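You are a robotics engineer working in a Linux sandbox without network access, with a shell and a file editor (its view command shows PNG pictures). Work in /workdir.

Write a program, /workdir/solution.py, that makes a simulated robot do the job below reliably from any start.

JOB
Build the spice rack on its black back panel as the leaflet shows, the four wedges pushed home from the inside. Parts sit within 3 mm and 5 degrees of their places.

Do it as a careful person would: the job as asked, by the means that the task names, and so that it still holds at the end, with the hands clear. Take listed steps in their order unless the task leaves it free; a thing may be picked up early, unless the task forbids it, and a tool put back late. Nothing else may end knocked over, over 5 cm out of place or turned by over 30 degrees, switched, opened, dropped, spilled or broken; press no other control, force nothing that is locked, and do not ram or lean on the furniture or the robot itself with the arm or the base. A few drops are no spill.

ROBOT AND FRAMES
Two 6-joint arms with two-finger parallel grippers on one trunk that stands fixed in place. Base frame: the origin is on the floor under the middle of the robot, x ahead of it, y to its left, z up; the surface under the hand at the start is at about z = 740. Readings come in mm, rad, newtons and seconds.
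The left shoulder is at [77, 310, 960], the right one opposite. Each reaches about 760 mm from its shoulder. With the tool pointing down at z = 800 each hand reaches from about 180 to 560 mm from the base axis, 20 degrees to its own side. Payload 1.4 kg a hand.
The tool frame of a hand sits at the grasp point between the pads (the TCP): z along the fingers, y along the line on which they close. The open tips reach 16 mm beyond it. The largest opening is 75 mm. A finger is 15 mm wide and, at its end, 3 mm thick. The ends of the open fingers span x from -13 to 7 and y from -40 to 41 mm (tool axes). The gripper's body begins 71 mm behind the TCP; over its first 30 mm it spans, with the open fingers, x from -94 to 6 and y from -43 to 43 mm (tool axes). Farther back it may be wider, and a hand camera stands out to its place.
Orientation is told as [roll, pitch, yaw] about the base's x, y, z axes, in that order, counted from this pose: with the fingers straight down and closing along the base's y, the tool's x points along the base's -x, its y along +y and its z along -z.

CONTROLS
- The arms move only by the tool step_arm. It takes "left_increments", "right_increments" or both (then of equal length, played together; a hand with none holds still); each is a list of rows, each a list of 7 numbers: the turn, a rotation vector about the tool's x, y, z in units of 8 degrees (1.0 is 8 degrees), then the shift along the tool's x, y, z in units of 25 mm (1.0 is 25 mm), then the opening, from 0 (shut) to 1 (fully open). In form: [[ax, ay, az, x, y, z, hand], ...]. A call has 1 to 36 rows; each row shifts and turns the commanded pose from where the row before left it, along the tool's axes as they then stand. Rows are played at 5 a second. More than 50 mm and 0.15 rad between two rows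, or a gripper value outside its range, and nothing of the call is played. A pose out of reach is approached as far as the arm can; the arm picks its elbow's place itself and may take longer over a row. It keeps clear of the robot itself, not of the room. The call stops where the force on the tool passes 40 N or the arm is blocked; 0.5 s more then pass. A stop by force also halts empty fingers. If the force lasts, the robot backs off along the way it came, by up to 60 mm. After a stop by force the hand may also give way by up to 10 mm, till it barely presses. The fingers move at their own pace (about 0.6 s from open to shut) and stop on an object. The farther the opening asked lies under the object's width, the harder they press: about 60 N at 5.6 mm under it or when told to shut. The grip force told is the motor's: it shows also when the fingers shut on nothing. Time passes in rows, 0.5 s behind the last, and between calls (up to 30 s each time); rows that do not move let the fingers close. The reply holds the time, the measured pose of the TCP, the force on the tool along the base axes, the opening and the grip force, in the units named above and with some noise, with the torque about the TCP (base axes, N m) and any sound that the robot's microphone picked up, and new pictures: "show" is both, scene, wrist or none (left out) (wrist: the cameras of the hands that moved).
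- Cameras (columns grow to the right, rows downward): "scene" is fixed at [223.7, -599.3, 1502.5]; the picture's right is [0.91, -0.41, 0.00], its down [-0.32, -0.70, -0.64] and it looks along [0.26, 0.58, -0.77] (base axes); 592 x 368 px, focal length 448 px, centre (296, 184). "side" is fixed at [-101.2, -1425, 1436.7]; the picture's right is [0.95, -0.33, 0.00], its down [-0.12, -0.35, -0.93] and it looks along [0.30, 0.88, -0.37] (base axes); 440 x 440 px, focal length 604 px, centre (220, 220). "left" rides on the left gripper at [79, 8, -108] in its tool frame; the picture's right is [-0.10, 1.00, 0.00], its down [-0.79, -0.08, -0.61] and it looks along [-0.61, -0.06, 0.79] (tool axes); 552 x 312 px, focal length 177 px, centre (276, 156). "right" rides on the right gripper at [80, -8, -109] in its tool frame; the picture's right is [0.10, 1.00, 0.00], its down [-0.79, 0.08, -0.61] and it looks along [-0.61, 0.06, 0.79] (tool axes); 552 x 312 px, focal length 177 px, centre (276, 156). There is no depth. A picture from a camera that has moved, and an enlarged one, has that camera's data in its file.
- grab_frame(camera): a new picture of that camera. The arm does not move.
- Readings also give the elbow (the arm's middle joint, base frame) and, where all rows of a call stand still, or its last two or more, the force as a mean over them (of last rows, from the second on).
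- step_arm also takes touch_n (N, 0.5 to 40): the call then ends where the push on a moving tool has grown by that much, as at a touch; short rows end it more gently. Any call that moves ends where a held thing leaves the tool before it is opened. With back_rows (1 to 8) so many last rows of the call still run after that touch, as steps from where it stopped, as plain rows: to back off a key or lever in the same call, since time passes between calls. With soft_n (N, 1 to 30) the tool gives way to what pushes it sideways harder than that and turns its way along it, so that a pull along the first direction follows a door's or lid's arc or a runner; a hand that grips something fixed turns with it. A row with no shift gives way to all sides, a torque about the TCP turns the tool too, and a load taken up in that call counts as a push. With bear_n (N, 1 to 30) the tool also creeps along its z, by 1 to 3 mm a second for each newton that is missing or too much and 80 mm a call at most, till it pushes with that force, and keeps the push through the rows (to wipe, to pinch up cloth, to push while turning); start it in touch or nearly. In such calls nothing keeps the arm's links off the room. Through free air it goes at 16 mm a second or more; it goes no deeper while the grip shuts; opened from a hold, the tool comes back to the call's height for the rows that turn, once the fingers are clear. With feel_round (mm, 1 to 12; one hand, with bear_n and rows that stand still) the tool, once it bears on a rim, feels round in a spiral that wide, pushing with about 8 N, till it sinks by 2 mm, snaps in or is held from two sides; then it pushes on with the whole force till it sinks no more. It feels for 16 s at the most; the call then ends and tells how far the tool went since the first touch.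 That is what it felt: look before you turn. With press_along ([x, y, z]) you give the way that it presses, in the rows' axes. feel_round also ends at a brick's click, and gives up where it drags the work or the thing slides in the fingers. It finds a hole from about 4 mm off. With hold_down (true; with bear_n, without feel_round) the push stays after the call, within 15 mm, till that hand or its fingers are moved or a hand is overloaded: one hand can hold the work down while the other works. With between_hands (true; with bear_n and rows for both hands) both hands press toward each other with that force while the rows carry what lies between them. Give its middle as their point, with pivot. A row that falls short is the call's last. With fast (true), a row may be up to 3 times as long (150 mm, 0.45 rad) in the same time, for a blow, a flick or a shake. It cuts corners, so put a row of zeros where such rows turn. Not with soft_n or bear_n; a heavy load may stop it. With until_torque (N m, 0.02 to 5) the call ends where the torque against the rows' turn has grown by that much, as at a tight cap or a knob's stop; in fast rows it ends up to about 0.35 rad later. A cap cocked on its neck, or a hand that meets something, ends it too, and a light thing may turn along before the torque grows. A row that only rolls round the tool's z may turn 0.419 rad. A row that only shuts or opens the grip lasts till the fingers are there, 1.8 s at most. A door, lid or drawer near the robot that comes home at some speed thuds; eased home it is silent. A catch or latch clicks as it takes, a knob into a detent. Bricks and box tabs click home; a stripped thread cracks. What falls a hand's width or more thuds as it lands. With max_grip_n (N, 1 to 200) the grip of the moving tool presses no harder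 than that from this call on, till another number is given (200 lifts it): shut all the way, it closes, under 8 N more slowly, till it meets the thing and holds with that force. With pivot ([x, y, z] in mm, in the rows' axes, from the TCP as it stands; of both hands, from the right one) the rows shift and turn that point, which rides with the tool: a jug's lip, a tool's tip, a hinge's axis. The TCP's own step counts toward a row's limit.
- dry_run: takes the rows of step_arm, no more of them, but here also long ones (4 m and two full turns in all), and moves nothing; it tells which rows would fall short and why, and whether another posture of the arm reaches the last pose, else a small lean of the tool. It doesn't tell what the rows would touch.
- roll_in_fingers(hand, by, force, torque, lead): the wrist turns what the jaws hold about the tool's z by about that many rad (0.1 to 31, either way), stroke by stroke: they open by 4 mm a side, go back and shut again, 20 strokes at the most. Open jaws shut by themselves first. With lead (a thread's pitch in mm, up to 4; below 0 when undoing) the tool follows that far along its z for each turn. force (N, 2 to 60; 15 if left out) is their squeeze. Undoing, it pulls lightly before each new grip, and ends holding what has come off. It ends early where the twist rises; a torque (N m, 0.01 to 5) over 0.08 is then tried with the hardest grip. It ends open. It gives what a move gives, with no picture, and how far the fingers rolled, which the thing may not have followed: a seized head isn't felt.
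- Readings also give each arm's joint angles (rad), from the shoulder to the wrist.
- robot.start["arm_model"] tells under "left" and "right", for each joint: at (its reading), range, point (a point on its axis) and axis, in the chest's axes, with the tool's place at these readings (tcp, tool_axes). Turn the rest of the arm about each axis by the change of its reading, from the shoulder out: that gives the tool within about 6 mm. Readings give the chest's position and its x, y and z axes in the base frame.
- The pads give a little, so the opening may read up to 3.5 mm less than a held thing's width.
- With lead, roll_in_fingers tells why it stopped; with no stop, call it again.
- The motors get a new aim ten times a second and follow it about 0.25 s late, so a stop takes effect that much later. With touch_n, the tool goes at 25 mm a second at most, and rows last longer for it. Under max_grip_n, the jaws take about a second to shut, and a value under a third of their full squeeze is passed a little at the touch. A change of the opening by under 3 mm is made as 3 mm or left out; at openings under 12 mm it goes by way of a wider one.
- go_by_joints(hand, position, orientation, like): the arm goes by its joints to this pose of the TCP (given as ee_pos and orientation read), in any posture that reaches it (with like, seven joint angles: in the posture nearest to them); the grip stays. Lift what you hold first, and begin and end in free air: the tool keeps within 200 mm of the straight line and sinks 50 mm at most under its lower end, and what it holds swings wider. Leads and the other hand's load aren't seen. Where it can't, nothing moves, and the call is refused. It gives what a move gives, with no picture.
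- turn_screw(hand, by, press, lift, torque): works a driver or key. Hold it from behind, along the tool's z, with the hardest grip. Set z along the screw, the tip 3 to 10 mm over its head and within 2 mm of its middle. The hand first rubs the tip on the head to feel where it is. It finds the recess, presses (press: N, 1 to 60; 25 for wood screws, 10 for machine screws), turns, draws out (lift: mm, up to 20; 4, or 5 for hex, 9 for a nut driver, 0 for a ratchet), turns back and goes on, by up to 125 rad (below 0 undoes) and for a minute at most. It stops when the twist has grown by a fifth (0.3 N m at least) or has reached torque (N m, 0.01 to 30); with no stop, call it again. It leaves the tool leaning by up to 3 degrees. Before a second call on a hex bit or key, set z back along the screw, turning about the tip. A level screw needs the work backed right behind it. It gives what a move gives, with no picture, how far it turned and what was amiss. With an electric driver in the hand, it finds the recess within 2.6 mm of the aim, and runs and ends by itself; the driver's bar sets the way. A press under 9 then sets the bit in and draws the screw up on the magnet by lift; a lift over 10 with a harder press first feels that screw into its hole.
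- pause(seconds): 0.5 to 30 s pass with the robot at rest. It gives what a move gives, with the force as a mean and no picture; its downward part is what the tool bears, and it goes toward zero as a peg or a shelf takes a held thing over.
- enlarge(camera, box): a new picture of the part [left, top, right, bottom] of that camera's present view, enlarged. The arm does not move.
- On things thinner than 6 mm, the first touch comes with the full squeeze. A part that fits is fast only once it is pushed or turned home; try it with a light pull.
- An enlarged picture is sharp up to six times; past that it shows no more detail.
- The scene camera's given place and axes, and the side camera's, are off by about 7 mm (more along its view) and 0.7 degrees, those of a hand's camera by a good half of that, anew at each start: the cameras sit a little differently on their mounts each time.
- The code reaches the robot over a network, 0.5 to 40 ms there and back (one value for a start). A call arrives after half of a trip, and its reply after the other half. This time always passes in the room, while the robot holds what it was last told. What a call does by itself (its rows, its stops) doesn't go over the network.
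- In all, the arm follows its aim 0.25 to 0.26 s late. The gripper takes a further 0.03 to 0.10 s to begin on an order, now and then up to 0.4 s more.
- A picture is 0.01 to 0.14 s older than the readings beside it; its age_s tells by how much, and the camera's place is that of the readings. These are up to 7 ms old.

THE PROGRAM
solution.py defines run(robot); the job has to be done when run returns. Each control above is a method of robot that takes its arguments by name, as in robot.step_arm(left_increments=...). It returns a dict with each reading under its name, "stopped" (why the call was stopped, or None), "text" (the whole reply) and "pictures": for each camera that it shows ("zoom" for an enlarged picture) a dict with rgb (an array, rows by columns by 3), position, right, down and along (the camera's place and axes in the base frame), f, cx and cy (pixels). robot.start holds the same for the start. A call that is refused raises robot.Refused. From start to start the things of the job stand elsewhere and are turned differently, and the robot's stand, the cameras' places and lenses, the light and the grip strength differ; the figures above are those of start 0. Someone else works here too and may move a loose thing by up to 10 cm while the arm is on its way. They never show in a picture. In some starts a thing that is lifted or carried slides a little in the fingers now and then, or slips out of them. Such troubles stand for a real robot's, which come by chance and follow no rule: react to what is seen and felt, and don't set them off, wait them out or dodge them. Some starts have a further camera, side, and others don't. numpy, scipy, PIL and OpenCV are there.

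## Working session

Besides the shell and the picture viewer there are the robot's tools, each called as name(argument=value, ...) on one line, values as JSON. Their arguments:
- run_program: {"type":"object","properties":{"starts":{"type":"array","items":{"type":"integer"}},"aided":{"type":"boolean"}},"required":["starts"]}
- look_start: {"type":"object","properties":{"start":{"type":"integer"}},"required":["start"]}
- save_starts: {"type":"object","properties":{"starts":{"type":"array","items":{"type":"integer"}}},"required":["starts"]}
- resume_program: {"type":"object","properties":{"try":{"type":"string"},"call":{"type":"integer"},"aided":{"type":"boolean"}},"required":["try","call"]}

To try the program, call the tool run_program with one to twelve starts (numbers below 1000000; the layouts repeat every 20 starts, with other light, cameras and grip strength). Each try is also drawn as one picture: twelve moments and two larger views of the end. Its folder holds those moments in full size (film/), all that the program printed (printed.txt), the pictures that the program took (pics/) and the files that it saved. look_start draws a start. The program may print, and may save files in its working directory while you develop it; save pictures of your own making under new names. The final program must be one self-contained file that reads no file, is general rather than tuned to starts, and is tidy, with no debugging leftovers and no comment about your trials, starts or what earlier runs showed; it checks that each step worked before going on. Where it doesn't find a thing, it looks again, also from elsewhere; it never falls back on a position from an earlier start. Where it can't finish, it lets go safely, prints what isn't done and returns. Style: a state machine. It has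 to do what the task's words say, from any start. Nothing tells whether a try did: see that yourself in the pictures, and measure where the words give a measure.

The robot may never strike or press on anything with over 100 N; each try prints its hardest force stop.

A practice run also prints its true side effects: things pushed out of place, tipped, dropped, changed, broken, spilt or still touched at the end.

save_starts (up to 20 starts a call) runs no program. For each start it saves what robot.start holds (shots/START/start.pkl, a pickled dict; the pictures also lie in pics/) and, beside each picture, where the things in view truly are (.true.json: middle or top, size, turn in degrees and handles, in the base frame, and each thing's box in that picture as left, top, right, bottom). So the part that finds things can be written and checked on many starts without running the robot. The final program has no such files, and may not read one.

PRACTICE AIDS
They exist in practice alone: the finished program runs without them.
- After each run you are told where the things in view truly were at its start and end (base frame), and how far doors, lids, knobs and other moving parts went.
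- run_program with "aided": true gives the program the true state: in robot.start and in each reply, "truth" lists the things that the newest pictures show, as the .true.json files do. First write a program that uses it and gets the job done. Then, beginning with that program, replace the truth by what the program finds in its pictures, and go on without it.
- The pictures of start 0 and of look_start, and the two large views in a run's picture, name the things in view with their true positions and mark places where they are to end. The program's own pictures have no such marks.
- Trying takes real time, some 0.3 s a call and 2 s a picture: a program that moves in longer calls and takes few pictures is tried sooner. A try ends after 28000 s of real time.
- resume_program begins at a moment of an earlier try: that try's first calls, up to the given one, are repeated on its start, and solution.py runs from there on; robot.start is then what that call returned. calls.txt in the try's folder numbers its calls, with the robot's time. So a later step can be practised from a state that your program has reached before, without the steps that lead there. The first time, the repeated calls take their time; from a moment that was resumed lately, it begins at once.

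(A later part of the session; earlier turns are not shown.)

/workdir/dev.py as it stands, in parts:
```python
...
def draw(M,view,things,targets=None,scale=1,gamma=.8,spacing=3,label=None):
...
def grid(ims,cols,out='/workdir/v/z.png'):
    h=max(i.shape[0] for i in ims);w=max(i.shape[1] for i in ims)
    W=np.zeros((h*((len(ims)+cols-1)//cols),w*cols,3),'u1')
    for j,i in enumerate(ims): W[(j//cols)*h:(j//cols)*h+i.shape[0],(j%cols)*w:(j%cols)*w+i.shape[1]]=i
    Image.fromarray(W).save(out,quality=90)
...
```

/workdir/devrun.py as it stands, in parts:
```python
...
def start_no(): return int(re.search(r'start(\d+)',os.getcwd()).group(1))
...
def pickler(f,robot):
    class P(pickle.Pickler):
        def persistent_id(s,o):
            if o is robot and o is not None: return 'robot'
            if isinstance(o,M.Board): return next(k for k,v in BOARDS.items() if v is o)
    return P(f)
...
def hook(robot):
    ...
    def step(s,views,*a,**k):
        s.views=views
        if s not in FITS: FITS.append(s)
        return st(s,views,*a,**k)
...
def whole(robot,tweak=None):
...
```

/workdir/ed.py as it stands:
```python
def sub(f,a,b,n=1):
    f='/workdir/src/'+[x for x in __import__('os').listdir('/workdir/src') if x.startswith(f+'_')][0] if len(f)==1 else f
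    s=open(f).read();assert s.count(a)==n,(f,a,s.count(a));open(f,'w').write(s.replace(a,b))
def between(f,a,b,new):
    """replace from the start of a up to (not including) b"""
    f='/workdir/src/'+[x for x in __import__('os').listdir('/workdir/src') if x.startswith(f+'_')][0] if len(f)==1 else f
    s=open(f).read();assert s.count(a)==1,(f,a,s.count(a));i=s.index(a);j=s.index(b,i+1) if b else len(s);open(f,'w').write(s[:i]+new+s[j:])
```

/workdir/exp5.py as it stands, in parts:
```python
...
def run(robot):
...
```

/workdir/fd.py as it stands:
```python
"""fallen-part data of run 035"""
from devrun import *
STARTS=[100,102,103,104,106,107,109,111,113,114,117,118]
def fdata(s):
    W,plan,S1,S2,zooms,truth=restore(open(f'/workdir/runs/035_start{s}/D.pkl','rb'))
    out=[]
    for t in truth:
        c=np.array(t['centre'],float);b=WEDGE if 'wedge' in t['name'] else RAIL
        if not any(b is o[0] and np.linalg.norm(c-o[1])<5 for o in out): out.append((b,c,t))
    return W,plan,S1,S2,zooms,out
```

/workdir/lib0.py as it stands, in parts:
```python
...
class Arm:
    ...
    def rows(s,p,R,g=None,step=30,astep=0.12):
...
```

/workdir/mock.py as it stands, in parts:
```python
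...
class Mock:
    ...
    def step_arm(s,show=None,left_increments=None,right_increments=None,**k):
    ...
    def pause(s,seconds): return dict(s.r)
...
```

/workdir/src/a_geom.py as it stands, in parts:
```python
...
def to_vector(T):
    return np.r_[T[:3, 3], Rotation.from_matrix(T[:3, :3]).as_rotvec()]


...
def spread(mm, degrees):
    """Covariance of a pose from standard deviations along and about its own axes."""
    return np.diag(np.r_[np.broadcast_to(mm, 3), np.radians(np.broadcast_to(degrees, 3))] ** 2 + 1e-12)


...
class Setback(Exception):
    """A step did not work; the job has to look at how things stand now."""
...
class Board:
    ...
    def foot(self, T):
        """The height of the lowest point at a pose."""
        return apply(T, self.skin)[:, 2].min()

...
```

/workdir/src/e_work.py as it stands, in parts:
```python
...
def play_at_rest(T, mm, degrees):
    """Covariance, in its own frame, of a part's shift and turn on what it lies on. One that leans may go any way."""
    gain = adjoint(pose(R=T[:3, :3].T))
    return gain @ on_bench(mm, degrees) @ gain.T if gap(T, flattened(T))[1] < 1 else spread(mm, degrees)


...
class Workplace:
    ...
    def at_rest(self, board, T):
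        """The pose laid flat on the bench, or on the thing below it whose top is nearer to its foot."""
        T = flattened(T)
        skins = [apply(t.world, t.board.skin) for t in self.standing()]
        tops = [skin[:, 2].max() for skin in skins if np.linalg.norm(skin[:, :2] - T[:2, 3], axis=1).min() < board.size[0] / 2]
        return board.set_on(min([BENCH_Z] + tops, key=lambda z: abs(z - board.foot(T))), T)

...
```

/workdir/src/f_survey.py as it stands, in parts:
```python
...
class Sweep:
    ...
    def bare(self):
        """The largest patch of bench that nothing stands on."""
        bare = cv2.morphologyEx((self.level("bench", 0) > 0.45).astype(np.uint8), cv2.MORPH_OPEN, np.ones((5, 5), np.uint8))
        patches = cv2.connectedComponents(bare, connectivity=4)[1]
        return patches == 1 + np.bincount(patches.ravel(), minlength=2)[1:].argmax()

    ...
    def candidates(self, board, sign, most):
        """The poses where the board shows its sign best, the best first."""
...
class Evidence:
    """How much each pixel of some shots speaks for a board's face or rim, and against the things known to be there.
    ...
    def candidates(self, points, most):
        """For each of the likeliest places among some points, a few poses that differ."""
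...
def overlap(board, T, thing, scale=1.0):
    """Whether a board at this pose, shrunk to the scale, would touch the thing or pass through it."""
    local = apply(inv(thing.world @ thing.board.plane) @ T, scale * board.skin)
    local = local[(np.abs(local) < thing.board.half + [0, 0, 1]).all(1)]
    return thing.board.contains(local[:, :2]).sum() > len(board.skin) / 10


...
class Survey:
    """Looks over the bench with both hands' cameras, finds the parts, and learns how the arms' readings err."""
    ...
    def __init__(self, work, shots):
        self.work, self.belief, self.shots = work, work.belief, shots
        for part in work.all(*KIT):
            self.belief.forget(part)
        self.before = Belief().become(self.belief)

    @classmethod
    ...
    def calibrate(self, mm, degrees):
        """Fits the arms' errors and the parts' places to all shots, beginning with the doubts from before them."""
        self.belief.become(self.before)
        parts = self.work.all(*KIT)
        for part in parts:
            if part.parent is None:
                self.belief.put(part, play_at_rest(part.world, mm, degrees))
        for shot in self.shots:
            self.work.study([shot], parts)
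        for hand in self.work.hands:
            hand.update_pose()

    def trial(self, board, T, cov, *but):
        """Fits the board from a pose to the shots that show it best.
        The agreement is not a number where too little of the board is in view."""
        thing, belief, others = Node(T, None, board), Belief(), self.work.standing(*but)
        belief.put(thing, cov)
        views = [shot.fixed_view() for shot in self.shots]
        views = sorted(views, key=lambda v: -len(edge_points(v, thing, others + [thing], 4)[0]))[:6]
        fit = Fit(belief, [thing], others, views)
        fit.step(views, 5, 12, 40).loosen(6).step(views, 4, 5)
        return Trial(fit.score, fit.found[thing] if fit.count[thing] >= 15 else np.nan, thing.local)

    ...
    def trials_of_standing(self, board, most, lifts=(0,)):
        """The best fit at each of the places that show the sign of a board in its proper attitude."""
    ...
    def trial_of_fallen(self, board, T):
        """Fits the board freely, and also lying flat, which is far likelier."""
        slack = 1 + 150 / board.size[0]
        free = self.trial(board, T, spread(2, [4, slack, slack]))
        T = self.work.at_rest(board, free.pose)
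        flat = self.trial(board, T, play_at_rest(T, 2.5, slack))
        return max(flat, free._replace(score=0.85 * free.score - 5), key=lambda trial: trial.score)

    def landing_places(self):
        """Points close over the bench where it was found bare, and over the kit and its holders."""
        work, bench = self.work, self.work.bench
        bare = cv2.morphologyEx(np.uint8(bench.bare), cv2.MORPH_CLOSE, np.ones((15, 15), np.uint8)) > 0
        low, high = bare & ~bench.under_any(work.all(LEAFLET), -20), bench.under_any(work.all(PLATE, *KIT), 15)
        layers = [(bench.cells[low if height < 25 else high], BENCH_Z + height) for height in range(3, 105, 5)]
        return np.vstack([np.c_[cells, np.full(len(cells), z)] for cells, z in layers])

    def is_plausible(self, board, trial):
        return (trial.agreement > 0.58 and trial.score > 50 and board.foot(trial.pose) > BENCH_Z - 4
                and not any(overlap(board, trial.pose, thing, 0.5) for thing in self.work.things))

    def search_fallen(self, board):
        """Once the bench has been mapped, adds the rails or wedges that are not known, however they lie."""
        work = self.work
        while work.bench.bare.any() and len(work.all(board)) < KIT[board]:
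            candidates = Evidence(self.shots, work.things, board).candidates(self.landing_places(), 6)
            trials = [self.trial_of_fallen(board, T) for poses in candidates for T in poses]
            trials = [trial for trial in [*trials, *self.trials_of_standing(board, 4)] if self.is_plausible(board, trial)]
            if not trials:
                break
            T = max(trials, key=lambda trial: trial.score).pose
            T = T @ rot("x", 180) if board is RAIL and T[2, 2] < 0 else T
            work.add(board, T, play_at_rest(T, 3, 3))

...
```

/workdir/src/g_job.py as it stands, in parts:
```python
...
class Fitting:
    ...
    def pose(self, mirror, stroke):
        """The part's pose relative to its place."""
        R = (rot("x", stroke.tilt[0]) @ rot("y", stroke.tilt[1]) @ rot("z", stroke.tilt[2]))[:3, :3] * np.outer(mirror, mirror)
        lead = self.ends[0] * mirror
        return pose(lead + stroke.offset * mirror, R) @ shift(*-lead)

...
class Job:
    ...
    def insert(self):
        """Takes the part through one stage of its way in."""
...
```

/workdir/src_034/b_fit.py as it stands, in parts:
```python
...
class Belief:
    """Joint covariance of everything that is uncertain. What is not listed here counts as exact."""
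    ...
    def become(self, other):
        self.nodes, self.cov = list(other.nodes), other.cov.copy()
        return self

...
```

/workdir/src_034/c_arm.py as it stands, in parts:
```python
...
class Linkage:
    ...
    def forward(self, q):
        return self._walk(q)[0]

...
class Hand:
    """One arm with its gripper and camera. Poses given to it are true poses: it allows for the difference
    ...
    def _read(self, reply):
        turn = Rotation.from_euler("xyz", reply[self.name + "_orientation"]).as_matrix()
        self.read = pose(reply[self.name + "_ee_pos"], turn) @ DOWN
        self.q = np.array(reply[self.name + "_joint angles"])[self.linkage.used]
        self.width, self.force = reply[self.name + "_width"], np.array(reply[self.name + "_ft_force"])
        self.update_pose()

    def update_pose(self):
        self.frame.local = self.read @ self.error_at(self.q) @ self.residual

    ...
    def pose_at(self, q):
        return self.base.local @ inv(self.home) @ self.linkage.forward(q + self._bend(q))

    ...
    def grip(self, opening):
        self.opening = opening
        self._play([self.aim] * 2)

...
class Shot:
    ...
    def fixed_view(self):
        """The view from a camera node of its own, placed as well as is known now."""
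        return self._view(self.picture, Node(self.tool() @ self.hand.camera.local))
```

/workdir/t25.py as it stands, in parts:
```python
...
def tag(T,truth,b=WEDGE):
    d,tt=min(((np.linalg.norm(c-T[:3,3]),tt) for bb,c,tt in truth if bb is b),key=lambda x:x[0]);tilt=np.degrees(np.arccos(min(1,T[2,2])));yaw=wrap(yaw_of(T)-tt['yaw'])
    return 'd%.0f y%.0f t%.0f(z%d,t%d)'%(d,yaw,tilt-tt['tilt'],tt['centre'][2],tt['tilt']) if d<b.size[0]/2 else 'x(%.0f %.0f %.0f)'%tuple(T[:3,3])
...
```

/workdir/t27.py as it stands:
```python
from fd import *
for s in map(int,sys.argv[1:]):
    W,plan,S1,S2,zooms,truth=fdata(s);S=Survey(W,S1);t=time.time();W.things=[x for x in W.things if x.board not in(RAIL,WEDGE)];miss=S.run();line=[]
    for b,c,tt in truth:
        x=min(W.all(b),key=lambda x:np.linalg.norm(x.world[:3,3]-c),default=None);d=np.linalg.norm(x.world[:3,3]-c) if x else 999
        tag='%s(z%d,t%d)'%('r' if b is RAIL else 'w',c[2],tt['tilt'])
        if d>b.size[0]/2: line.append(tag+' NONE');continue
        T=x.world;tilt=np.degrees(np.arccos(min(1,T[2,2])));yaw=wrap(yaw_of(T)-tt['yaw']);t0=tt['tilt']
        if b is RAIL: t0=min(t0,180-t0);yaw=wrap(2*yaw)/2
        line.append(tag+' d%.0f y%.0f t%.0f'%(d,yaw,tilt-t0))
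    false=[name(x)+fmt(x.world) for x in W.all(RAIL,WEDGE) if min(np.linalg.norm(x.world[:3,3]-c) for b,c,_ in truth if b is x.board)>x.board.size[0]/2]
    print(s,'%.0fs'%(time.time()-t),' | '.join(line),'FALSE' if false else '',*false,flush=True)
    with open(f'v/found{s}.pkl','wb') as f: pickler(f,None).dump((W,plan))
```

run_program(starts=[100,103,107])

```text
start 100: the program did not end by itself; ended at 188 s after 134 calls; force stops 0; side effects: none; picture: runs/037_start100/film.png
truly, at the start (base frame, mm): spice rack back middle [499.0, -40.0, 746.0], turned -95.0 degrees; birch side panel middle [500.0, 210.0, 795.0], turned 0.0 degrees; white shelf strip middle [500.0, -215.0, 776.0], turned 0.0 degrees; oak guard rail middle [328.0, 114.0, 744.0], turned 103.0 degrees; walnut wedge middle [645.0, 256.0, 751.0], turned 160.0 degrees; walnut wedge middle [620.0, 310.0, 751.0], turned -15.0 degrees; birch side panel middle [500.0, 155.0, 795.0], turned 0.0 degrees; white shelf strip middle [500.0, -270.0, 776.0], turned 0.0 degrees; oak guard rail middle [309.0, -202.0, 744.0], turned -82.0 degrees; walnut wedge middle [488.0, -335.0, 751.0], turned -18.0 degrees; walnut wedge middle [647.0, -79.0, 751.0], turned 67.0 degrees; black divider middle [500.0, 265.0, 776.0], turned 0.0 degrees; green rocker switch middle [360.0, 510.0, 760.0], turned -90.0 degrees; white rocker switch middle [440.0, 510.0, 760.0], turned -90.0 degrees; clear fuse cover middle [335.0, 630.0, 752.0], turned -90.0 degrees; yellow rocker switch middle [520.0, 510.0, 760.0], turned -90.0 degrees
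truly, at the end (base frame, mm): spice rack back middle [499.0, -40.0, 746.0], turned -95.0 degrees; birch side panel middle [500.0, 210.0, 795.0], turned 0.0 degrees; white shelf strip middle [500.0, -215.0, 776.0], turned 0.0 degrees; oak guard rail middle [328.0, 114.0, 744.0], turned 103.0 degrees; walnut wedge middle [645.0, 256.0, 751.0], turned 160.0 degrees; walnut wedge middle [373.0, 195.0, 751.0], turned -22.0 degrees; birch side panel middle [500.0, 155.0, 795.0], turned 0.0 degrees; white shelf strip middle [500.0, -270.0, 776.0], turned 0.0 degrees; oak guard rail middle [309.0, -202.0, 744.0], turned -82.0 degrees; walnut wedge middle [393.0, -441.0, 744.0], turned -84.0 degrees; walnut wedge middle [363.0, -433.0, 744.0], turned 81.0 degrees; black divider middle [500.0, 265.0, 776.0], turned 0.0 degrees; green rocker switch middle [360.0, 510.0, 760.0], turned -90.0 degrees; white rocker switch middle [440.0, 510.0, 760.0], turned -90.0 degrees; yellow rocker switch middle [520.0, 510.0, 760.0], turned -90.0 degrees; clear fuse cover middle [335.0, 630.0, 752.0], turned -90.0 degrees

start 103: the program did not end by itself; ended at 171 s after 122 calls; force stops 0; side effects: none; picture: runs/037_start103/film.png
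truly, at the start (base frame, mm): spice rack back middle [462.0, -14.0, 746.0], turned -91.0 degrees; birch side panel middle [450.0, 210.0, 795.0], turned 0.0 degrees; white shelf strip middle [450.0, -215.0, 776.0], turned 0.0 degrees; oak guard rail middle [278.0, 142.0, 744.0], turned -87.0 degrees; walnut wedge middle [289.0, 347.0, 751.0], turned 77.0 degrees; walnut wedge middle [591.0, 291.0, 751.0], turned -119.0 degrees; birch side panel middle [450.0, 155.0, 795.0], turned 0.0 degrees; white shelf strip middle [450.0, -270.0, 776.0], turned 0.0 degrees; oak guard rail middle [275.0, -205.0, 744.0], turned -84.0 degrees; walnut wedge middle [581.0, -181.0, 751.0], turned -6.0 degrees; walnut wedge middle [452.0, -393.0, 751.0], turned -31.0 degrees; black divider middle [450.0, 265.0, 776.0], turned 0.0 degrees; green rocker switch middle [310.0, 510.0, 760.0], turned -90.0 degrees; white rocker switch middle [390.0, 510.0, 760.0], turned -90.0 degrees; clear fuse cover middle [285.0, 630.0, 752.0], turned -90.0 degrees; yellow rocker switch middle [470.0, 510.0, 760.0], turned -90.0 degrees
truly, at the end (base frame, mm): spice rack back middle [462.0, -14.0, 746.0], turned -91.0 degrees; birch side panel middle [450.0, 210.0, 795.0], turned 0.0 degrees; white shelf strip middle [450.0, -215.0, 776.0], turned 0.0 degrees; oak guard rail middle [278.0, 142.0, 744.0], turned -87.0 degrees; walnut wedge middle [333.0, -175.0, 751.0], turned -20.0 degrees; walnut wedge middle [591.0, 291.0, 751.0], turned -119.0 degrees; birch side panel middle [450.0, 155.0, 795.0], turned 0.0 degrees; white shelf strip middle [450.0, -270.0, 776.0], turned 0.0 degrees; oak guard rail middle [275.0, -205.0, 744.0], turned -84.0 degrees; walnut wedge middle [330.0, 62.0, 751.0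], turned 96.0 degrees; walnut wedge middle [330.0, -48.0, 751.0], turned 66.0 degrees; black divider middle [450.0, 265.0, 776.0], turned 0.0 degrees; green rocker switch middle [310.0, 510.0, 760.0], turned -90.0 degrees; white rocker switch middle [390.0, 510.0, 760.0], turned -90.0 degrees; yellow rocker switch middle [470.0, 510.0, 760.0], turned -90.0 degrees; switch panel fascia middle [420.0, 720.0, 782.0], turned -90.0 degrees

start 107: the program ran to its end; ended at 335 s after 200 calls; force stops 0; side effects: none; picture: runs/037_start107/film.png
truly, at the start (base frame, mm): spice rack back middle [528.0, -33.0, 746.0], turned -101.0 degrees; birch side panel middle [500.0, 210.0, 795.0], turned 0.0 degrees; white shelf strip middle [500.0, -215.0, 776.0], turned 0.0 degrees; oak guard rail middle [610.0, 311.0, 744.0], turned 177.0 degrees; walnut wedge middle [367.0, 252.0, 751.0], turned -81.0 degrees; walnut wedge middle [539.0, 368.0, 751.0], turned -155.0 degrees; birch side panel middle [500.0, 155.0, 795.0], turned 0.0 degrees; white shelf strip middle [500.0, -270.0, 776.0], turned 0.0 degrees; oak guard rail middle [324.0, -38.0, 744.0], turned 67.0 degrees; walnut wedge middle [475.0, -367.0, 751.0], turned 4.0 degrees; walnut wedge middle [511.0, -424.0, 751.0], turned -64.0 degrees; black divider middle [500.0, 265.0, 776.0], turned 0.0 degrees; green rocker switch middle [360.0, 510.0, 760.0], turned -90.0 degrees; clear fuse cover middle [335.0, 630.0, 752.0], turned -90.0 degrees; white rocker switch middle [440.0, 510.0, 760.0], turned -90.0 degrees; yellow rocker switch middle [520.0, 510.0, 760.0], turned -90.0 degrees
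truly, at the end (base frame, mm): spice rack back middle [528.0, -33.0, 746.0], turned -101.0 degrees; birch side panel middle [500.0, 210.0, 795.0], turned 0.0 degrees; white shelf strip middle [500.0, -215.0, 776.0], turned 0.0 degrees; oak guard rail middle [610.0, 311.0, 744.0], turned 177.0 degrees; walnut wedge middle [358.0, -153.0, 751.0], turned -85.0 degrees; walnut wedge middle [357.0, -438.0, 751.0], turned -31.0 degrees; birch side panel middle [500.0, 155.0, 795.0], turned 0.0 degrees; white shelf strip middle [500.0, -270.0, 776.0], turned 0.0 degrees; oak guard rail middle [324.0, -38.0, 744.0], turned 67.0 degrees; walnut wedge middle [363.0, 276.0, 751.0], turned 31.0 degrees; walnut wedge middle [511.0, -424.0, 751.0], turned -64.0 degrees; black divider middle [500.0, 265.0, 776.0], turned 0.0 degrees; green rocker switch middle [360.0, 510.0, 760.0], turned -90.0 degrees; blue plug middle [297.0, -521.0, 747.0], turned 0.0 degrees; blue plug middle [346.0, -523.0, 747.0], turned 1.0 degrees; green plug middle [382.0, -521.0, 747.0], turned 0.0 degrees
back_offs 0 again 0 | Not done: 2 x side panel, 2 x shelf, 1 x divider, 2 x rail, 4 x wedge | END c200 0 mounted; real 13 min cpu 179 s
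```

```bash
cd /workdir; for s in 100 103 107; do echo == $s; tail -5 runs/037_start$s/printed.txt | cut -c1-300; tail -n +4 runs/037_start$s/log.txt | cut -c1-520; done
```

```text
== 100

DROP wedge (371.9 192.1 775.7 | 37.8 -0.3 -30.1)

DROP wedge (381.0 -440.4 776.4 | -37.9 0.4 59.9)

 survey c97
== 103

DROP wedge (321.1 -44.3 777.2 | -37.8 0.1 59.8)

DROP wedge (334.4 -163.8 775.2 | -37.5 0.5 -29.6)

 survey c87
== 107
back_offs 0 again 0 | Not done: 2 x side panel, 2 x shelf, 1 x divider, 2 x rail, 4 x wedge | END c200 0 mounted; real 13 min cpu 179 s

DROP wedge (359.7 131.3 774.5 | -38.0 0.1 150.2)

DROP wedge (360.2 120.3 776.3 | -38.0 0.1 -180.0)

 survey c91 133s back(529 -33 746|-101) rail(325 -38 744|67) rail(610 311 744|177) shelf(500 -270 776|-0) shelf(501 -215 776|-0) side(501 155 795|-0) side(501 210 794|0) divider(500 265 776|0) wedge(511 -423 751|-64) wedge(359 -153 751|-85) wedge(361 111 744|175) wedge(366 149 744|146)
choose 9s right wedge u0 turn-90 tilt-46 cost 17.9 from (361 111|175) to (360 -440|-30)  (511.1 -423.1 750.9 | 0.0 -0.0 -63.6) (359.2 -152.7 751.0 | 0.0 -0.0 -84.5) (361.5 110.8 744.3 | -90.0 0.0 174.8) (365.9 149.3 744.2 | 90.0 -0.0 146.4)
 pick_up c119 L10(0.95) L11(0.93) L12(0.82) put_down c135 L13(0.96) td(-0.4 2N) td(1.8 3N) td(4.2 9N) L14(0.90 wedge 2.5/1.1)
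choose 13s left wedge u0 turn65 tilt-90 cost 20.5 from (366 149|146) to (324 280|180)  (511.9 -422.7 750.9 | 0.0 -0.0 -63.6) (359.2 -152.7 751.0 | 0.0 -0.0 -84.5) (360.6 -439.8 751.0 | 0.0 0.0 -31.4) (365.9 149.3 744.2 | 90.0 -0.0 146.4)
 pick_up c148 L15(0.95) L16(0.98) L17(0.98) put_down c161 L18(1.00) td(0.1 3N) td(0.6 7N) td(3.1 14N) td(4.8 23N) L19(0.99)
choose 5s left wedge u0 turn-90 tilt56 cost 21.7 from (323 280|-180) to (360 280|30)  (511.8 -422.7 750.9 | 0.0 -0.0 -63.6) (359.2 -152.7 751.0 | 0.0 -0.0 -84.5) (360.6 -439.7 751.0 | 0.0 0.0 -31.4) (323.3 280.0 744.5 | 90.0 0.0 -179.9)
 pick_up c174 L20(0.94) L21(0.91) L22(0.75) put_down c186 L23(0.94) td(1.6 2N) td(2.2 9N) td(4.8 10N) L24(0.97)
choose 1s left side u-20 turn0 tilt16 cost 1.5 from (501 210|0) SLOT (-100 0|90)  (511.8 -423.0 750.9 | 0.0 -0.0 -63.6) (359.2 -152.7 751.0 | 0.0 -0.0 -84.5) (360.6 -439.8 751.0 | 0.0 0.0 -31.4) (363.8 276.4 751.0 | -0.0 0.0 30.8)
 finish c199Not done: 2 x side panel, 2 x shelf, 1 x divider, 2 x rail, 4 x wedge
END c200 0 mounted; real 13 min cpu 179 s
```

```bash
cd /workdir; ls -la runs/037_start100 | head -20; tail -3 runs/037_start100/calls.txt | cut -c1-200; dmesg 2>/dev/null | tail -8; free -m; cat > t30.py <<'E'
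from fd import *
import resource,tracemalloc
def mem(t): print(t,resource.getrusage(resource.RUSAGE_SELF).ru_maxrss//1024,'MB %.0fs'%time.process_time(),flush=True)
W,plan,S1,S2,zooms,truth=fdata(102);del S2,zooms;mem('load');S=Survey(W,S1);W.things=[x for x in W.things if x.board not in(RAIL,WEDGE)]
for n in ('calibrate','search_fallen','search','map_bench','forget_strays'):
    def w(n=n,f=getattr(Survey,n)):
        def g(*a): r=f(*a);mem(n);return r
        setattr(Survey,n,g)
    w()
S.run()
E
export OMP_NUM_THREADS=1 OPENBLAS_NUM_THREADS=1; python3 t30.py
```

```text
total 1712
drwxr-xr-x   5 agent agent    4096 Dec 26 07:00 .
drwxr-xr-x 101 agent agent    4096 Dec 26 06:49 ..
drwxr-xr-x   2 agent agent    4096 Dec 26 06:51 L
-rw-r--r--   1 agent agent    2688 Jan  1  1970 calls.txt
drwxr-xr-x   2 agent agent    4096 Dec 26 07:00 film
-rw-r--r--   1 agent agent 1716607 Jan  1  1970 film.png
-rw-r--r--   1 agent agent     316 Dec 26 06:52 log.txt
drwxr-xr-x   2 agent agent    4096 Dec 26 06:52 pics
-rw-r--r--   1 agent agent       0 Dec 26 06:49 printed.txt
-rw-r--r--   1 agent agent    1586 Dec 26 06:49 solution.py
132 187.1 s step_arm
133 187.8 s step_arm
134 187.8 s grab_frame
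               total        used        free      shared  buff/cache   available
Mem:            3984         358        3616          13         231        3626
Swap:              0           0           0
load 109 MB 1s
calibrate 128 MB 2s
forget_strays 128 MB 2s
search_fallen 278 MB 25s
search 278 MB 25s
search 278 MB 25s
search 278 MB 25s
search 278 MB 25s
calibrate 278 MB 27s
search_fallen 278 MB 63s
search 278 MB 63s
map_bench 278 MB 65s
```

```bash
cd /workdir; ls -la --time-style=full-iso runs/037_start103 runs/037_start107 | cut -c30-120; cat exp5.py > solution.py; cat >> solution.py <<'E'
run5=run
def run(robot):
    import faulthandler,threading,resource
    beat=open('beat.txt','w',buffering=1);faulthandler.enable(beat);t0=time.time()
    def pulse():
        while True:
            print('%.0f real %.0f cpu %d MB'%(time.time()-t0,time.process_time(),resource.getrusage(resource.RUSAGE_SELF).ru_maxrss//1024),file=beat);time.sleep(10)
    threading.Thread(target=pulse,daemon=True).start()
    if start_no()==0:
        robot.pause(seconds=1)
        while time.time()-t0<420: sum(range(100000))
        robot.pause(seconds=1);print('survived');return
    sr=Survey.run;N=[0]
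    def srun(S):
        N[0]+=1
        with open(f'S{N[0]}.pkl','wb') as f: pickler(f,S.work.robot).dump(S)
        print('survey computing',file=beat);r=sr(S);print('survey done',file=beat);return r
    Survey.run=srun
    run5(robot)
E
```

```text
 4096 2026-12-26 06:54:15.445817120 +0000 .
 4096 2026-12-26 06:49:47.661829146 +0000 ..
 4096 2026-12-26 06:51:57.205823328 +0000 L
 2436 1970-01-01 00:00:00.000000000 +0000 calls.txt
 4096 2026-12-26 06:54:15.217817130 +0000 film
43808 1970-01-01 00:00:00.000000000 +0000 film.png
  309 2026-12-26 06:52:06.985822889 +0000 log.txt
 4096 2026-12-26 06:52:30.642502065 +0000 pics
    0 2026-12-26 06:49:46.074381989 +0000 printed.txt
 1586 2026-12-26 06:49:45.762876803 +0000 solution.py



 4096 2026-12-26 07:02:35.729794653 +0000 .
 4096 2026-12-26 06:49:47.661829146 +0000 ..
 4096 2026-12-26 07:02:24.021795179 +0000 L
 4094 1970-01-01 00:00:00.000000000 +0000 calls.txt
 4096 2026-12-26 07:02:35.709794654 +0000 film
21277 1970-01-01 00:00:00.000000000 +0000 film.png
 2023 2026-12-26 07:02:26.817795053 +0000 log.txt
 4096 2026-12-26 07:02:23.865795186 +0000 pics
  136 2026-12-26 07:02:26.817795053 +0000 printed.txt
 1586 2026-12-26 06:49:44.916299219 +0000 solution.py
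```

run_program(starts=[0,100])

```text
start 0: the program ran to its end; ended at 33 s after 2 calls; force stops 0; side effects: none; picture: runs/038_start0/film.png
truly, at the start (base frame, mm): spice rack back middle [499.0, -40.0, 746.0], turned -95.0 degrees; birch side panel middle [500.0, 210.0, 795.0], turned 0.0 degrees; white shelf strip middle [500.0, -215.0, 776.0], turned 0.0 degrees; oak guard rail middle [328.0, 114.0, 744.0], turned 103.0 degrees; walnut wedge middle [645.0, 256.0, 751.0], turned 160.0 degrees; walnut wedge middle [620.0, 310.0, 751.0], turned -15.0 degrees; birch side panel middle [500.0, 155.0, 795.0], turned 0.0 degrees; white shelf strip middle [500.0, -270.0, 776.0], turned 0.0 degrees; oak guard rail middle [309.0, -202.0, 744.0], turned -82.0 degrees; walnut wedge middle [488.0, -335.0, 751.0], turned -18.0 degrees; walnut wedge middle [647.0, -79.0, 751.0], turned 67.0 degrees; black divider middle [500.0, 265.0, 776.0], turned 0.0 degrees; green rocker switch middle [360.0, 510.0, 760.0], turned -90.0 degrees; white rocker switch middle [440.0, 510.0, 760.0], turned -90.0 degrees; clear fuse cover middle [335.0, 630.0, 752.0], turned -90.0 degrees; yellow rocker switch middle [520.0, 510.0, 760.0], turned -90.0 degrees
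truly, at the end (base frame, mm): spice rack back middle [499.0, -40.0, 746.0], turned -95.0 degrees; birch side panel middle [500.0, 210.0, 795.0], turned 0.0 degrees; white shelf strip middle [500.0, -215.0, 776.0], turned 0.0 degrees; oak guard rail middle [328.0, 114.0, 744.0], turned 103.0 degrees; walnut wedge middle [645.0, 256.0, 751.0], turned 160.0 degrees; walnut wedge middle [620.0, 310.0, 751.0], turned -15.0 degrees; birch side panel middle [500.0, 155.0, 795.0], turned 0.0 degrees; white shelf strip middle [500.0, -270.0, 776.0], turned 0.0 degrees; oak guard rail middle [309.0, -202.0, 744.0], turned -82.0 degrees; walnut wedge middle [488.0, -335.0, 751.0], turned -18.0 degrees; walnut wedge middle [647.0, -79.0, 751.0], turned 67.0 degrees; black divider middle [500.0, 265.0, 776.0], turned 0.0 degrees; green rocker switch middle [360.0, 510.0, 760.0], turned -90.0 degrees; white rocker switch middle [440.0, 510.0, 760.0], turned -90.0 degrees; clear fuse cover middle [335.0, 630.0, 752.0], turned -90.0 degrees; yellow rocker switch middle [520.0, 510.0, 760.0], turned -90.0 degrees
survived

start 100: the program ran to its end; ended at 307 s after 218 calls; force stops 0; side effects: none; picture: runs/038_start100/film.png
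truly, at the start (base frame, mm): spice rack back middle [499.0, -40.0, 746.0], turned -95.0 degrees; birch side panel middle [500.0, 210.0, 795.0], turned 0.0 degrees; white shelf strip middle [500.0, -215.0, 776.0], turned 0.0 degrees; oak guard rail middle [328.0, 114.0, 744.0], turned 103.0 degrees; walnut wedge middle [645.0, 256.0, 751.0], turned 160.0 degrees; walnut wedge middle [620.0, 310.0, 751.0], turned -15.0 degrees; birch side panel middle [500.0, 155.0, 795.0], turned 0.0 degrees; white shelf strip middle [500.0, -270.0, 776.0], turned 0.0 degrees; oak guard rail middle [309.0, -202.0, 744.0], turned -82.0 degrees; walnut wedge middle [488.0, -335.0, 751.0], turned -18.0 degrees; walnut wedge middle [647.0, -79.0, 751.0], turned 67.0 degrees; black divider middle [500.0, 265.0, 776.0], turned 0.0 degrees; green rocker switch middle [360.0, 510.0, 760.0], turned -90.0 degrees; white rocker switch middle [440.0, 510.0, 760.0], turned -90.0 degrees; clear fuse cover middle [335.0, 630.0, 752.0], turned -90.0 degrees; yellow rocker switch middle [520.0, 510.0, 760.0], turned -90.0 degrees
truly, at the end (base frame, mm): spice rack back middle [499.0, -40.0, 746.0], turned -95.0 degrees; birch side panel middle [500.0, 210.0, 795.0], turned 0.0 degrees; white shelf strip middle [500.0, -215.0, 776.0], turned 0.0 degrees; oak guard rail middle [298.0, 116.0, 744.0], turned 102.0 degrees; walnut wedge middle [339.0, -53.0, 751.0], turned 159.0 degrees; walnut wedge middle [362.0, 295.0, 751.0], turned -151.0 degrees; birch side panel middle [500.0, 155.0, 795.0], turned 0.0 degrees; white shelf strip middle [500.0, -270.0, 776.0], turned 0.0 degrees; oak guard rail middle [309.0, -202.0, 744.0], turned -82.0 degrees; walnut wedge middle [438.0, -424.0, 751.0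], turned -60.0 degrees; walnut wedge middle [647.0, -79.0, 751.0], turned 67.0 degrees; black divider middle [500.0, 265.0, 776.0], turned 0.0 degrees; green rocker switch middle [360.0, 510.0, 760.0], turned -90.0 degrees; blue plug middle [297.0, -521.0, 747.0], turned 0.0 degrees; blue plug middle [342.0, -521.0, 747.0], turned 0.0 degrees; green plug middle [382.0, -521.0, 747.0], turned 0.0 degrees
back_offs 0 again 0 | Not done: 2 x side panel, 2 x shelf, 1 x divider, 2 x rail, 4 x wedge | END c218 0 mounted; real 5 min cpu 119 s
```

```bash
cd /workdir; cat > e14.py <<'E'
from ed import *
sub('f','''        self.before = Belief().become(self.belief)
''','''        self.before, self.views = Belief().become(self.belief), [shot.fixed_view() for shot in shots]
''')
sub('f','''            hand.update_pose()

''','''            hand.update_pose()
        self.views = [shot.fixed_view() for shot in self.shots]

''')
sub('f','''        views = [shot.fixed_view() for shot in self.shots]
        views = sorted(views, key''','''        views = sorted(self.views, key''')
sub('/workdir/devrun.py','if s not in FITS: FITS.append(s)','if s not in FITS and QUIET[0] is not True: FITS.append(s)')
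E
python3 e14.py
cat > t31.py <<'E'
from t25 import *
for s in map(int,sys.argv[1:]):
    W,plan,S1,S2,zooms,truth=fdata(s);S=Survey(W,S1);W.things=[x for x in W.things if x.board not in(RAIL,WEDGE)];S.calibrate(3,1.5)
    print(s,[(tt['centre'],tt['tilt']) for b,c,tt in truth if b is RAIL])
    for poses in Evidence(S.shots,W.things,RAIL).candidates(S.landing_places(),4):
        for T in poses:
            slack = 1 + 150 / 254
            free = S.trial(RAIL, T, spread(2, [4, slack, slack]));T2=W.at_rest(RAIL,free.pose);flat=S.trial(RAIL,T2,play_at_rest(T2,2.5,slack))
            if max(free.agreement,flat.agreement)>.45: print('  %s -> %.0f/%.2f %s %s; flat %.0f/%.2f %s %s'%(tag(T,truth,RAIL),free.score,free.agreement,tag(free.pose,truth,RAIL),S.is_plausible(RAIL,free),flat.score,flat.agreement,tag(flat.pose,truth,RAIL),S.is_plausible(RAIL,flat)))
    for t in S.trials_of_standing(RAIL,4):
        if t.agreement>.45: print('  standing %.0f/%.2f %s'%(t.score,t.agreement,tag(t.pose,truth,RAIL)))
E
export OMP_NUM_THREADS=1 OPENBLAS_NUM_THREADS=1; (python3 t31.py 114 103 > v/a.txt 2>&1 & python3 t31.py 111 109 113 > v/b.txt 2>&1; wait); cat v/a.txt v/b.txt
```

```text
114 [([465.0, -322.0, 757.0], 19), ([350.0, -246.0, 785.0], 19)]
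  d2 y179 t3(z757,t19) -> 546/0.85 d1 y-180 t-0(z757,t19) True; flat 312/0.53 d7 y-177 t-19(z757,t19) False
  d10 y3 t7(z757,t19) -> 523/0.82 d1 y0 t-0(z757,t19) True; flat 314/0.53 d7 y3 t-19(z757,t19) False
  standing 270/0.46 d16 y5 t-19(z757,t19)
103 [([314.0, 113.0, 752.0], 30), ([311.0, -214.0, 744.0], 0)]
  d2 y180 t0(z752,t30) -> 675/0.74 d1 y-180 t-0(z752,t30) True; flat 608/0.68 d2 y-180 t-30(z752,t30) True
  d2 y-0 t1(z752,t30) -> 675/0.74 d1 y0 t-0(z752,t30) True; flat 608/0.68 d2 y0 t-30(z752,t30) True
  d3 y180 t2(z744,t0) -> 477/0.75 d2 y180 t1(z744,t0) True; flat 658/0.83 d1 y180 t0(z744,t0) True
  d6 y-0 t2(z744,t0) -> 489/0.60 d4 y-0 t2(z744,t0) False; flat 655/0.83 d1 y-0 t0(z744,t0) True
  x(496 224 734) -> 59/0.73 x(500 222 733) False; flat 147/0.12 x(501 219 744) False
  standing 658/0.82 d1 y180 t0(z744,t0)
  standing 592/0.46 d8 y-180 t-30(z752,t30)
111 [([404.0, 135.0, 766.0], 4), ([341.0, -406.0, 744.0], 0)]
  d1 y-0 t-1(z766,t4) -> 630/0.80 d2 y-0 t0(z766,t4) True; flat 411/0.56 d7 y-1 t-4(z766,t4) False
  d4 y-179 t46(z744,t0) -> 296/0.70 d4 y180 t27(z744,t0) False; flat 414/0.88 d3 y180 t0(z744,t0) True
  d6 y-0 t3(z744,t0) -> 314/0.85 d3 y-0 t4(z744,t0) True; flat 438/0.89 d3 y-0 t0(z744,t0) True
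  d8 y2 t42(z744,t0) -> 281/0.64 d6 y-0 t30(z744,t0) False; flat 307/0.63 d7 y-0 t0(z744,t0) True
  x(445 -295 733) -> 67/0.56 x(445 -296 734) False; flat 152/0.22 x(445 -293 744) False
  x(401 -154 733) -> 152/0.64 x(400 -158 730) False; flat 139/0.35 x(401 -153 757) False
  x(433 -169 689) -> 109/0.65 x(431 -169 683) False; flat 154/0.18 x(433 -166 867) False
  standing 413/0.88 d3 y-0 t0(z744,t0)
109 [([442.0, -329.0, 748.0], 4), ([532.0, 183.0, 772.0], 0)]
  d6 y-179 t9(z772,t0) -> 742/0.91 d1 y179 t0(z772,t0) True; flat 759/0.90 d0 y179 t0(z772,t0) True
  d6 y1 t5(z772,t0) -> 751/0.91 d1 y-1 t0(z772,t0) True; flat 759/0.90 d0 y-1 t0(z772,t0) True
  d2 y0 t-2(z748,t4) -> 556/0.83 d1 y-0 t1(z748,t4) True; flat 473/0.72 d4 y-1 t-4(z748,t4) True
  d2 y179 t-3(z748,t4) -> 558/0.84 d1 y180 t1(z748,t4) True; flat 472/0.72 d4 y179 t-4(z748,t4) True
  d110 y152 t74(z748,t4) -> 135/0.45 d111 y153 t80(z748,t4) False; flat 116/0.22 d114 y154 t86(z748,t4) False
  d94 y-46 t69(z748,t4) -> 67/0.48 d94 y-45 t69(z748,t4) False; flat 75/0.09 d93 y-45 t86(z748,t4) False
  d118 y-39 t112(z748,t4) -> 76/0.53 d117 y-36 t112(z748,t4) False; flat 77/0.09 d116 y-34 t86(z748,t4) False
  standing 311/0.65 d3 y-180 t-4(z748,t4)
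113 [([390.0, 218.0, 749.0], 3), ([531.0, -157.0, 755.0], 175)]
  d3 y1 t7(z749,t3) -> 638/0.79 d2 y0 t2(z749,t3) True; flat 540/0.70 d2 y0 t-3(z749,t3) True
  d3 y-180 t5(z749,t3) -> 640/0.79 d2 y-180 t1(z749,t3) True; flat 540/0.70 d2 y-180 t-3(z749,t3) True
  d2 y180 t-170(z755,t175) -> 570/0.88 d1 y180 t-170(z755,t175) True; flat 311/0.59 d3 y177 t-175(z755,t175) True
  d1 y-0 t-167(z755,t175) -> 573/0.88 d1 y-0 t-170(z755,t175) True; flat 320/0.60 d3 y-3 t-175(z755,t175) True
  standing 536/0.65 d5 y-0 t-3(z749,t3)
```

```bash
cd /workdir; cat > e15.py <<'E'
from ed import *
sub('f','0.85 * free.score - 5','0.93 * free.score - 5')
sub('f','''    def landing_places(self):
        """Points close over the bench where it was found bare, and over the kit and its holders."""''','''    def landing_places(self, board):
        """Points that a fallen board may hold: over the bench where it was found bare, and over the kit and its holders."""''')
sub('f','low if height < 25 else high','low if height < board.size[0] / 2 + 2 else high')
sub('f','self.landing_places()','self.landing_places(board)')
E
python3 e15.py; cat > exp6.py <<'E'
import sys;sys.path.insert(0,'/workdir')
from devrun import *
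def run(robot):
    rng=np.random.default_rng(start_no());left=[rng.integers(0,4)];fo=Hand.follow
    def follow(h,route):
        if h.held and h.held.board is WEDGE:
            left[0]-=1
            if left[0]==-1:
                k=rng.integers(1,max(2,min(len(route),34)-1));rows=[];h.aim=h.read
                for i,reading in enumerate(h.linkage.forward(route)[:min(36,k+3)]):
                    step=to_vector(inv(h.aim)@reading);h.aim=reading
                    rows.append([*np.degrees(step[3:])/8,*step[:3]/25,0 if i<k else (h.grasp.width+8)/75])
                print('\nDROP row',k,'of',len(route),'at',(h.pose_at(route[min(k,len(route)-1)])@h.held.local)[:3,3].round())
                h._read(h.robot.step_arm(**{h.name+'_increments':np.round(rows,5).tolist()},show='none'));h.aim=h.read;h.grip(0)
                raise Setback('forced slip')
        return fo(h,route)
    Hand.follow=follow
    sr=Survey.run;N=[0]
    def srun(S):
        N[0]+=1
        if 1<N[0]<5:
            with open(f'S{N[0]}.pkl','wb') as f: pickler(f,S.work.robot).dump(S)
        return sr(S)
    Survey.run=srun
    def tweak(J): J.MOST_SETBACKS=6
    whole(robot,tweak)
E
cp exp6.py solution.py; export OMP_NUM_THREADS=1 OPENBLAS_NUM_THREADS=1; (python3 t27.py 114 > v/a.txt 2>&1 & python3 mock.py 17 > v/b.txt 2>&1; wait); cat v/a.txt v/b.txt; rm -rf src_039; cp -r src src_039; df -h /workdir | tail -1
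```

```text
114 82s r(z757,t19) d1 y0 t-1 | w(z744,t90) d2 y-1 t-0 | w(z744,t90) d2 y-3 t-0 | r(z785,t19) NONE | w(z756,t90) d2 y0 t0 | w(z758,t151) NONE FALSE rail(757.8 -120.5 829.0 | 2.2 -11.6 1.0)
The spice rack is built.
17 42s Rba>(414,-28,-89)2t10 Lsi1t8 Lsi3t24 Rsh1t8 Rsh1t8 Ldi1t8 Rra1t8 Lra2t24 Lwe1t8 Rwe1t4 Rwe2t8 Lwe2t12
/dev/vda        252G   12G   70G  14% /
```

```bash
cd /workdir; cat > e16.py <<'E'
from ed import *
between('f','    def is_plausible(','    def map_bench','''    def is_plausible(self, board, trial, places):
        return (trial.agreement > 0.58 and trial.score > 50 and board.foot(trial.pose) > BENCH_Z - 4
                and np.linalg.norm(places - trial.pose[:3, 3], axis=1).min() < 12
                and not any(overlap(board, trial.pose, thing, 0.5) for thing in self.work.things))

    def search_fallen(self, board):
        """Once the bench has been mapped, adds the rails or wedges that are not known, however they lie."""
        work = self.work
        while work.bench.bare.any() and len(work.all(board)) < KIT[board]:
            places = self.landing_places(board)
            trials = [self.trial_of_fallen(board, T) for poses in Evidence(self.shots, work.things, board).candidates(places, 6) for T in poses]
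            trials = [trial for trial in [*trials, *self.trials_of_standing(board, 4)] if self.is_plausible(board, trial, places)]
            if not trials:
                break
            T = max(trials, key=lambda trial: trial.score).pose
            T = T @ rot("x", 180) if board is RAIL and T[2, 2] < 0 else T
            work.add(board, T, play_at_rest(T, 3, 3))

''')
E
python3 e16.py; cat > t32.py <<'E'
from t25 import *
s=114
W,plan,S1,S2,zooms,truth=fdata(s);S=Survey(W,S1);W.things=[x for x in W.things if x.board not in(RAIL,WEDGE)];S.calibrate(3,1.5)
tf=Survey.trial_of_fallen
def tr(S,b,T):
    t=tf(S,b,T);print('  ',tag(T,truth,RAIL),'%.0f/%.2f'%(t.score,t.agreement),tag(t.pose,truth,RAIL),S.is_plausible(b,t,S.landing_places(b)));return t
Survey.trial_of_fallen=tr
S.search_fallen(RAIL);print([fmt(r.world) for r in W.all(RAIL)],[t for b,c,t in truth if b is RAIL])
grid([draw(M,v,W.things,W.all(RAIL)) for v in S.views[6:]],2,'v/z.png')
E
export OMP_NUM_THREADS=1 OPENBLAS_NUM_THREADS=1; python3 t32.py
```

```text
   d3 y179 t7(z757,t19) 496/0.83 d1 y-180 t-0(z757,t19) True
   d4 y-1 t8(z757,t19) 500/0.81 d1 y0 t-0(z757,t19) True
   d46 y2 t25(z785,t19) 153/0.28 d40 y3 t18(z785,t19) False
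   d60 y180 t13(z785,t19) 221/0.15 d58 y179 t2(z785,t19) False
   d40 y178 t13(z785,t19) 220/0.19 d35 y178 t7(z785,t19) False
   d25 y-1 t68(z785,t19) 138/0.13 d27 y1 t77(z785,t19) False
   d71 y-14 t-6(z757,t19) 78/0.12 d68 y-13 t-4(z757,t19) False
   d60 y-80 t-10(z785,t19) 49/0.02 d48 y-80 t-19(z785,t19) False
   d58 y-104 t-1(z785,t19) 53/0.02 d43 y-105 t-19(z785,t19) False
   d61 y53 t-4(z785,t19) 50/0.03 d54 y54 t-19(z785,t19) False
   d83 y101 t21(z757,t19) 66/0.07 d83 y93 t-19(z757,t19) False
   d45 y174 t47(z785,t19) 93/0.23 d47 y173 t43(z785,t19) False
   d60 y-6 t77(z785,t19) 74/0.22 d60 y-9 t72(z785,t19) False
   d45 y170 t89(z785,t19) 82/0.20 d45 y173 t94(z785,t19) False
   x(531 -476 827) 31/0.17 x(530 -479 828) False
   x(543 -547 759) 77/0.27 x(540 -552 757) False
   x(500 -533 784) 56/0.21 x(496 -531 757) False
   x(497 -494 805) 72/0.22 x(498 -492 804) False
   x(505 -535 784) 59/0.18 x(507 -531 757) False
   x(496 -514 780) 49/0.21 x(491 -515 780) False
   x(482 -527 814) 53/0.34 x(483 -528 817) False
   x(481 -506 811) 50/0.31 x(483 -505 811) False
   d11 y1 t9(z785,t19) 441/0.75 d3 y-1 t1(z785,t19) False
   d31 y-179 t7(z785,t19) 292/0.32 d31 y180 t-0(z785,t19) False
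   x(518 -544 762) 58/0.10 x(517 -545 757) False
   x(492 -521 785) 52/0.25 x(492 -524 789) False
   x(511 -537 761) 56/0.24 x(510 -538 761) False
   x(549 -488 824) 42/0.16 x(548 -490 825) False
   x(585 -543 824) 117/0.34 x(583 -542 820) False
   x(556 -496 830) 56/0.20 x(555 -494 829) False
   x(570 -514 835) 63/0.29 x(565 -516 757) False
   x(560 -502 817) 27/0.11 x(558 -504 817) False
   x(751 -131 831) 122/0.60 x(758 -128 830) False
   x(706 -40 769) 73/0.35 x(705 -42 768) False
   x(716 -49 796) 77/0.40 x(716 -50 794) False
   x(701 -64 774) 97/0.41 x(697 -67 778) False
   x(678 -189 710) 28/0.05 x(676 -184 757) False
   x(709 -179 722) 25/0.04 x(712 -173 757) False
   x(805 -177 727) 18/0.18 x(805 -178 725) False
   x(804 -156 757) 6/0.09 x(802 -149 757) False
   d86 y-178 t-10(z757,t19) 79/0.08 d86 y-177 t-19(z757,t19) False
   d66 y97 t-15(z785,t19) 53/0.03 d58 y96 t-19(z785,t19) False
   d77 y-2 t83(z785,t19) 168/0.29 d75 y-1 t86(z785,t19) False
   d57 y-89 t-4(z757,t19) 72/0.09 d47 y-86 t-19(z757,t19) False
['(464.2 -322.4 757.6 | 18.3 3.1 10.1)'] [{'name': 'oak guard rail', 'centre': [465.0, -322.0, 757.0], 'size': [254.0, 34.0, 9.0], 'yaw': 10.0, 'tilt': 19, 'foot_top_z': [740.0, 775.0]}, {'name': 'oak guard rail', 'centre': [350.0, -246.0, 785.0], 'size': [254.0, 34.0, 9.0], 'yaw': -78.0, 'tilt': 19, 'foot_top_z': [740.0, 830.0]}]
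```

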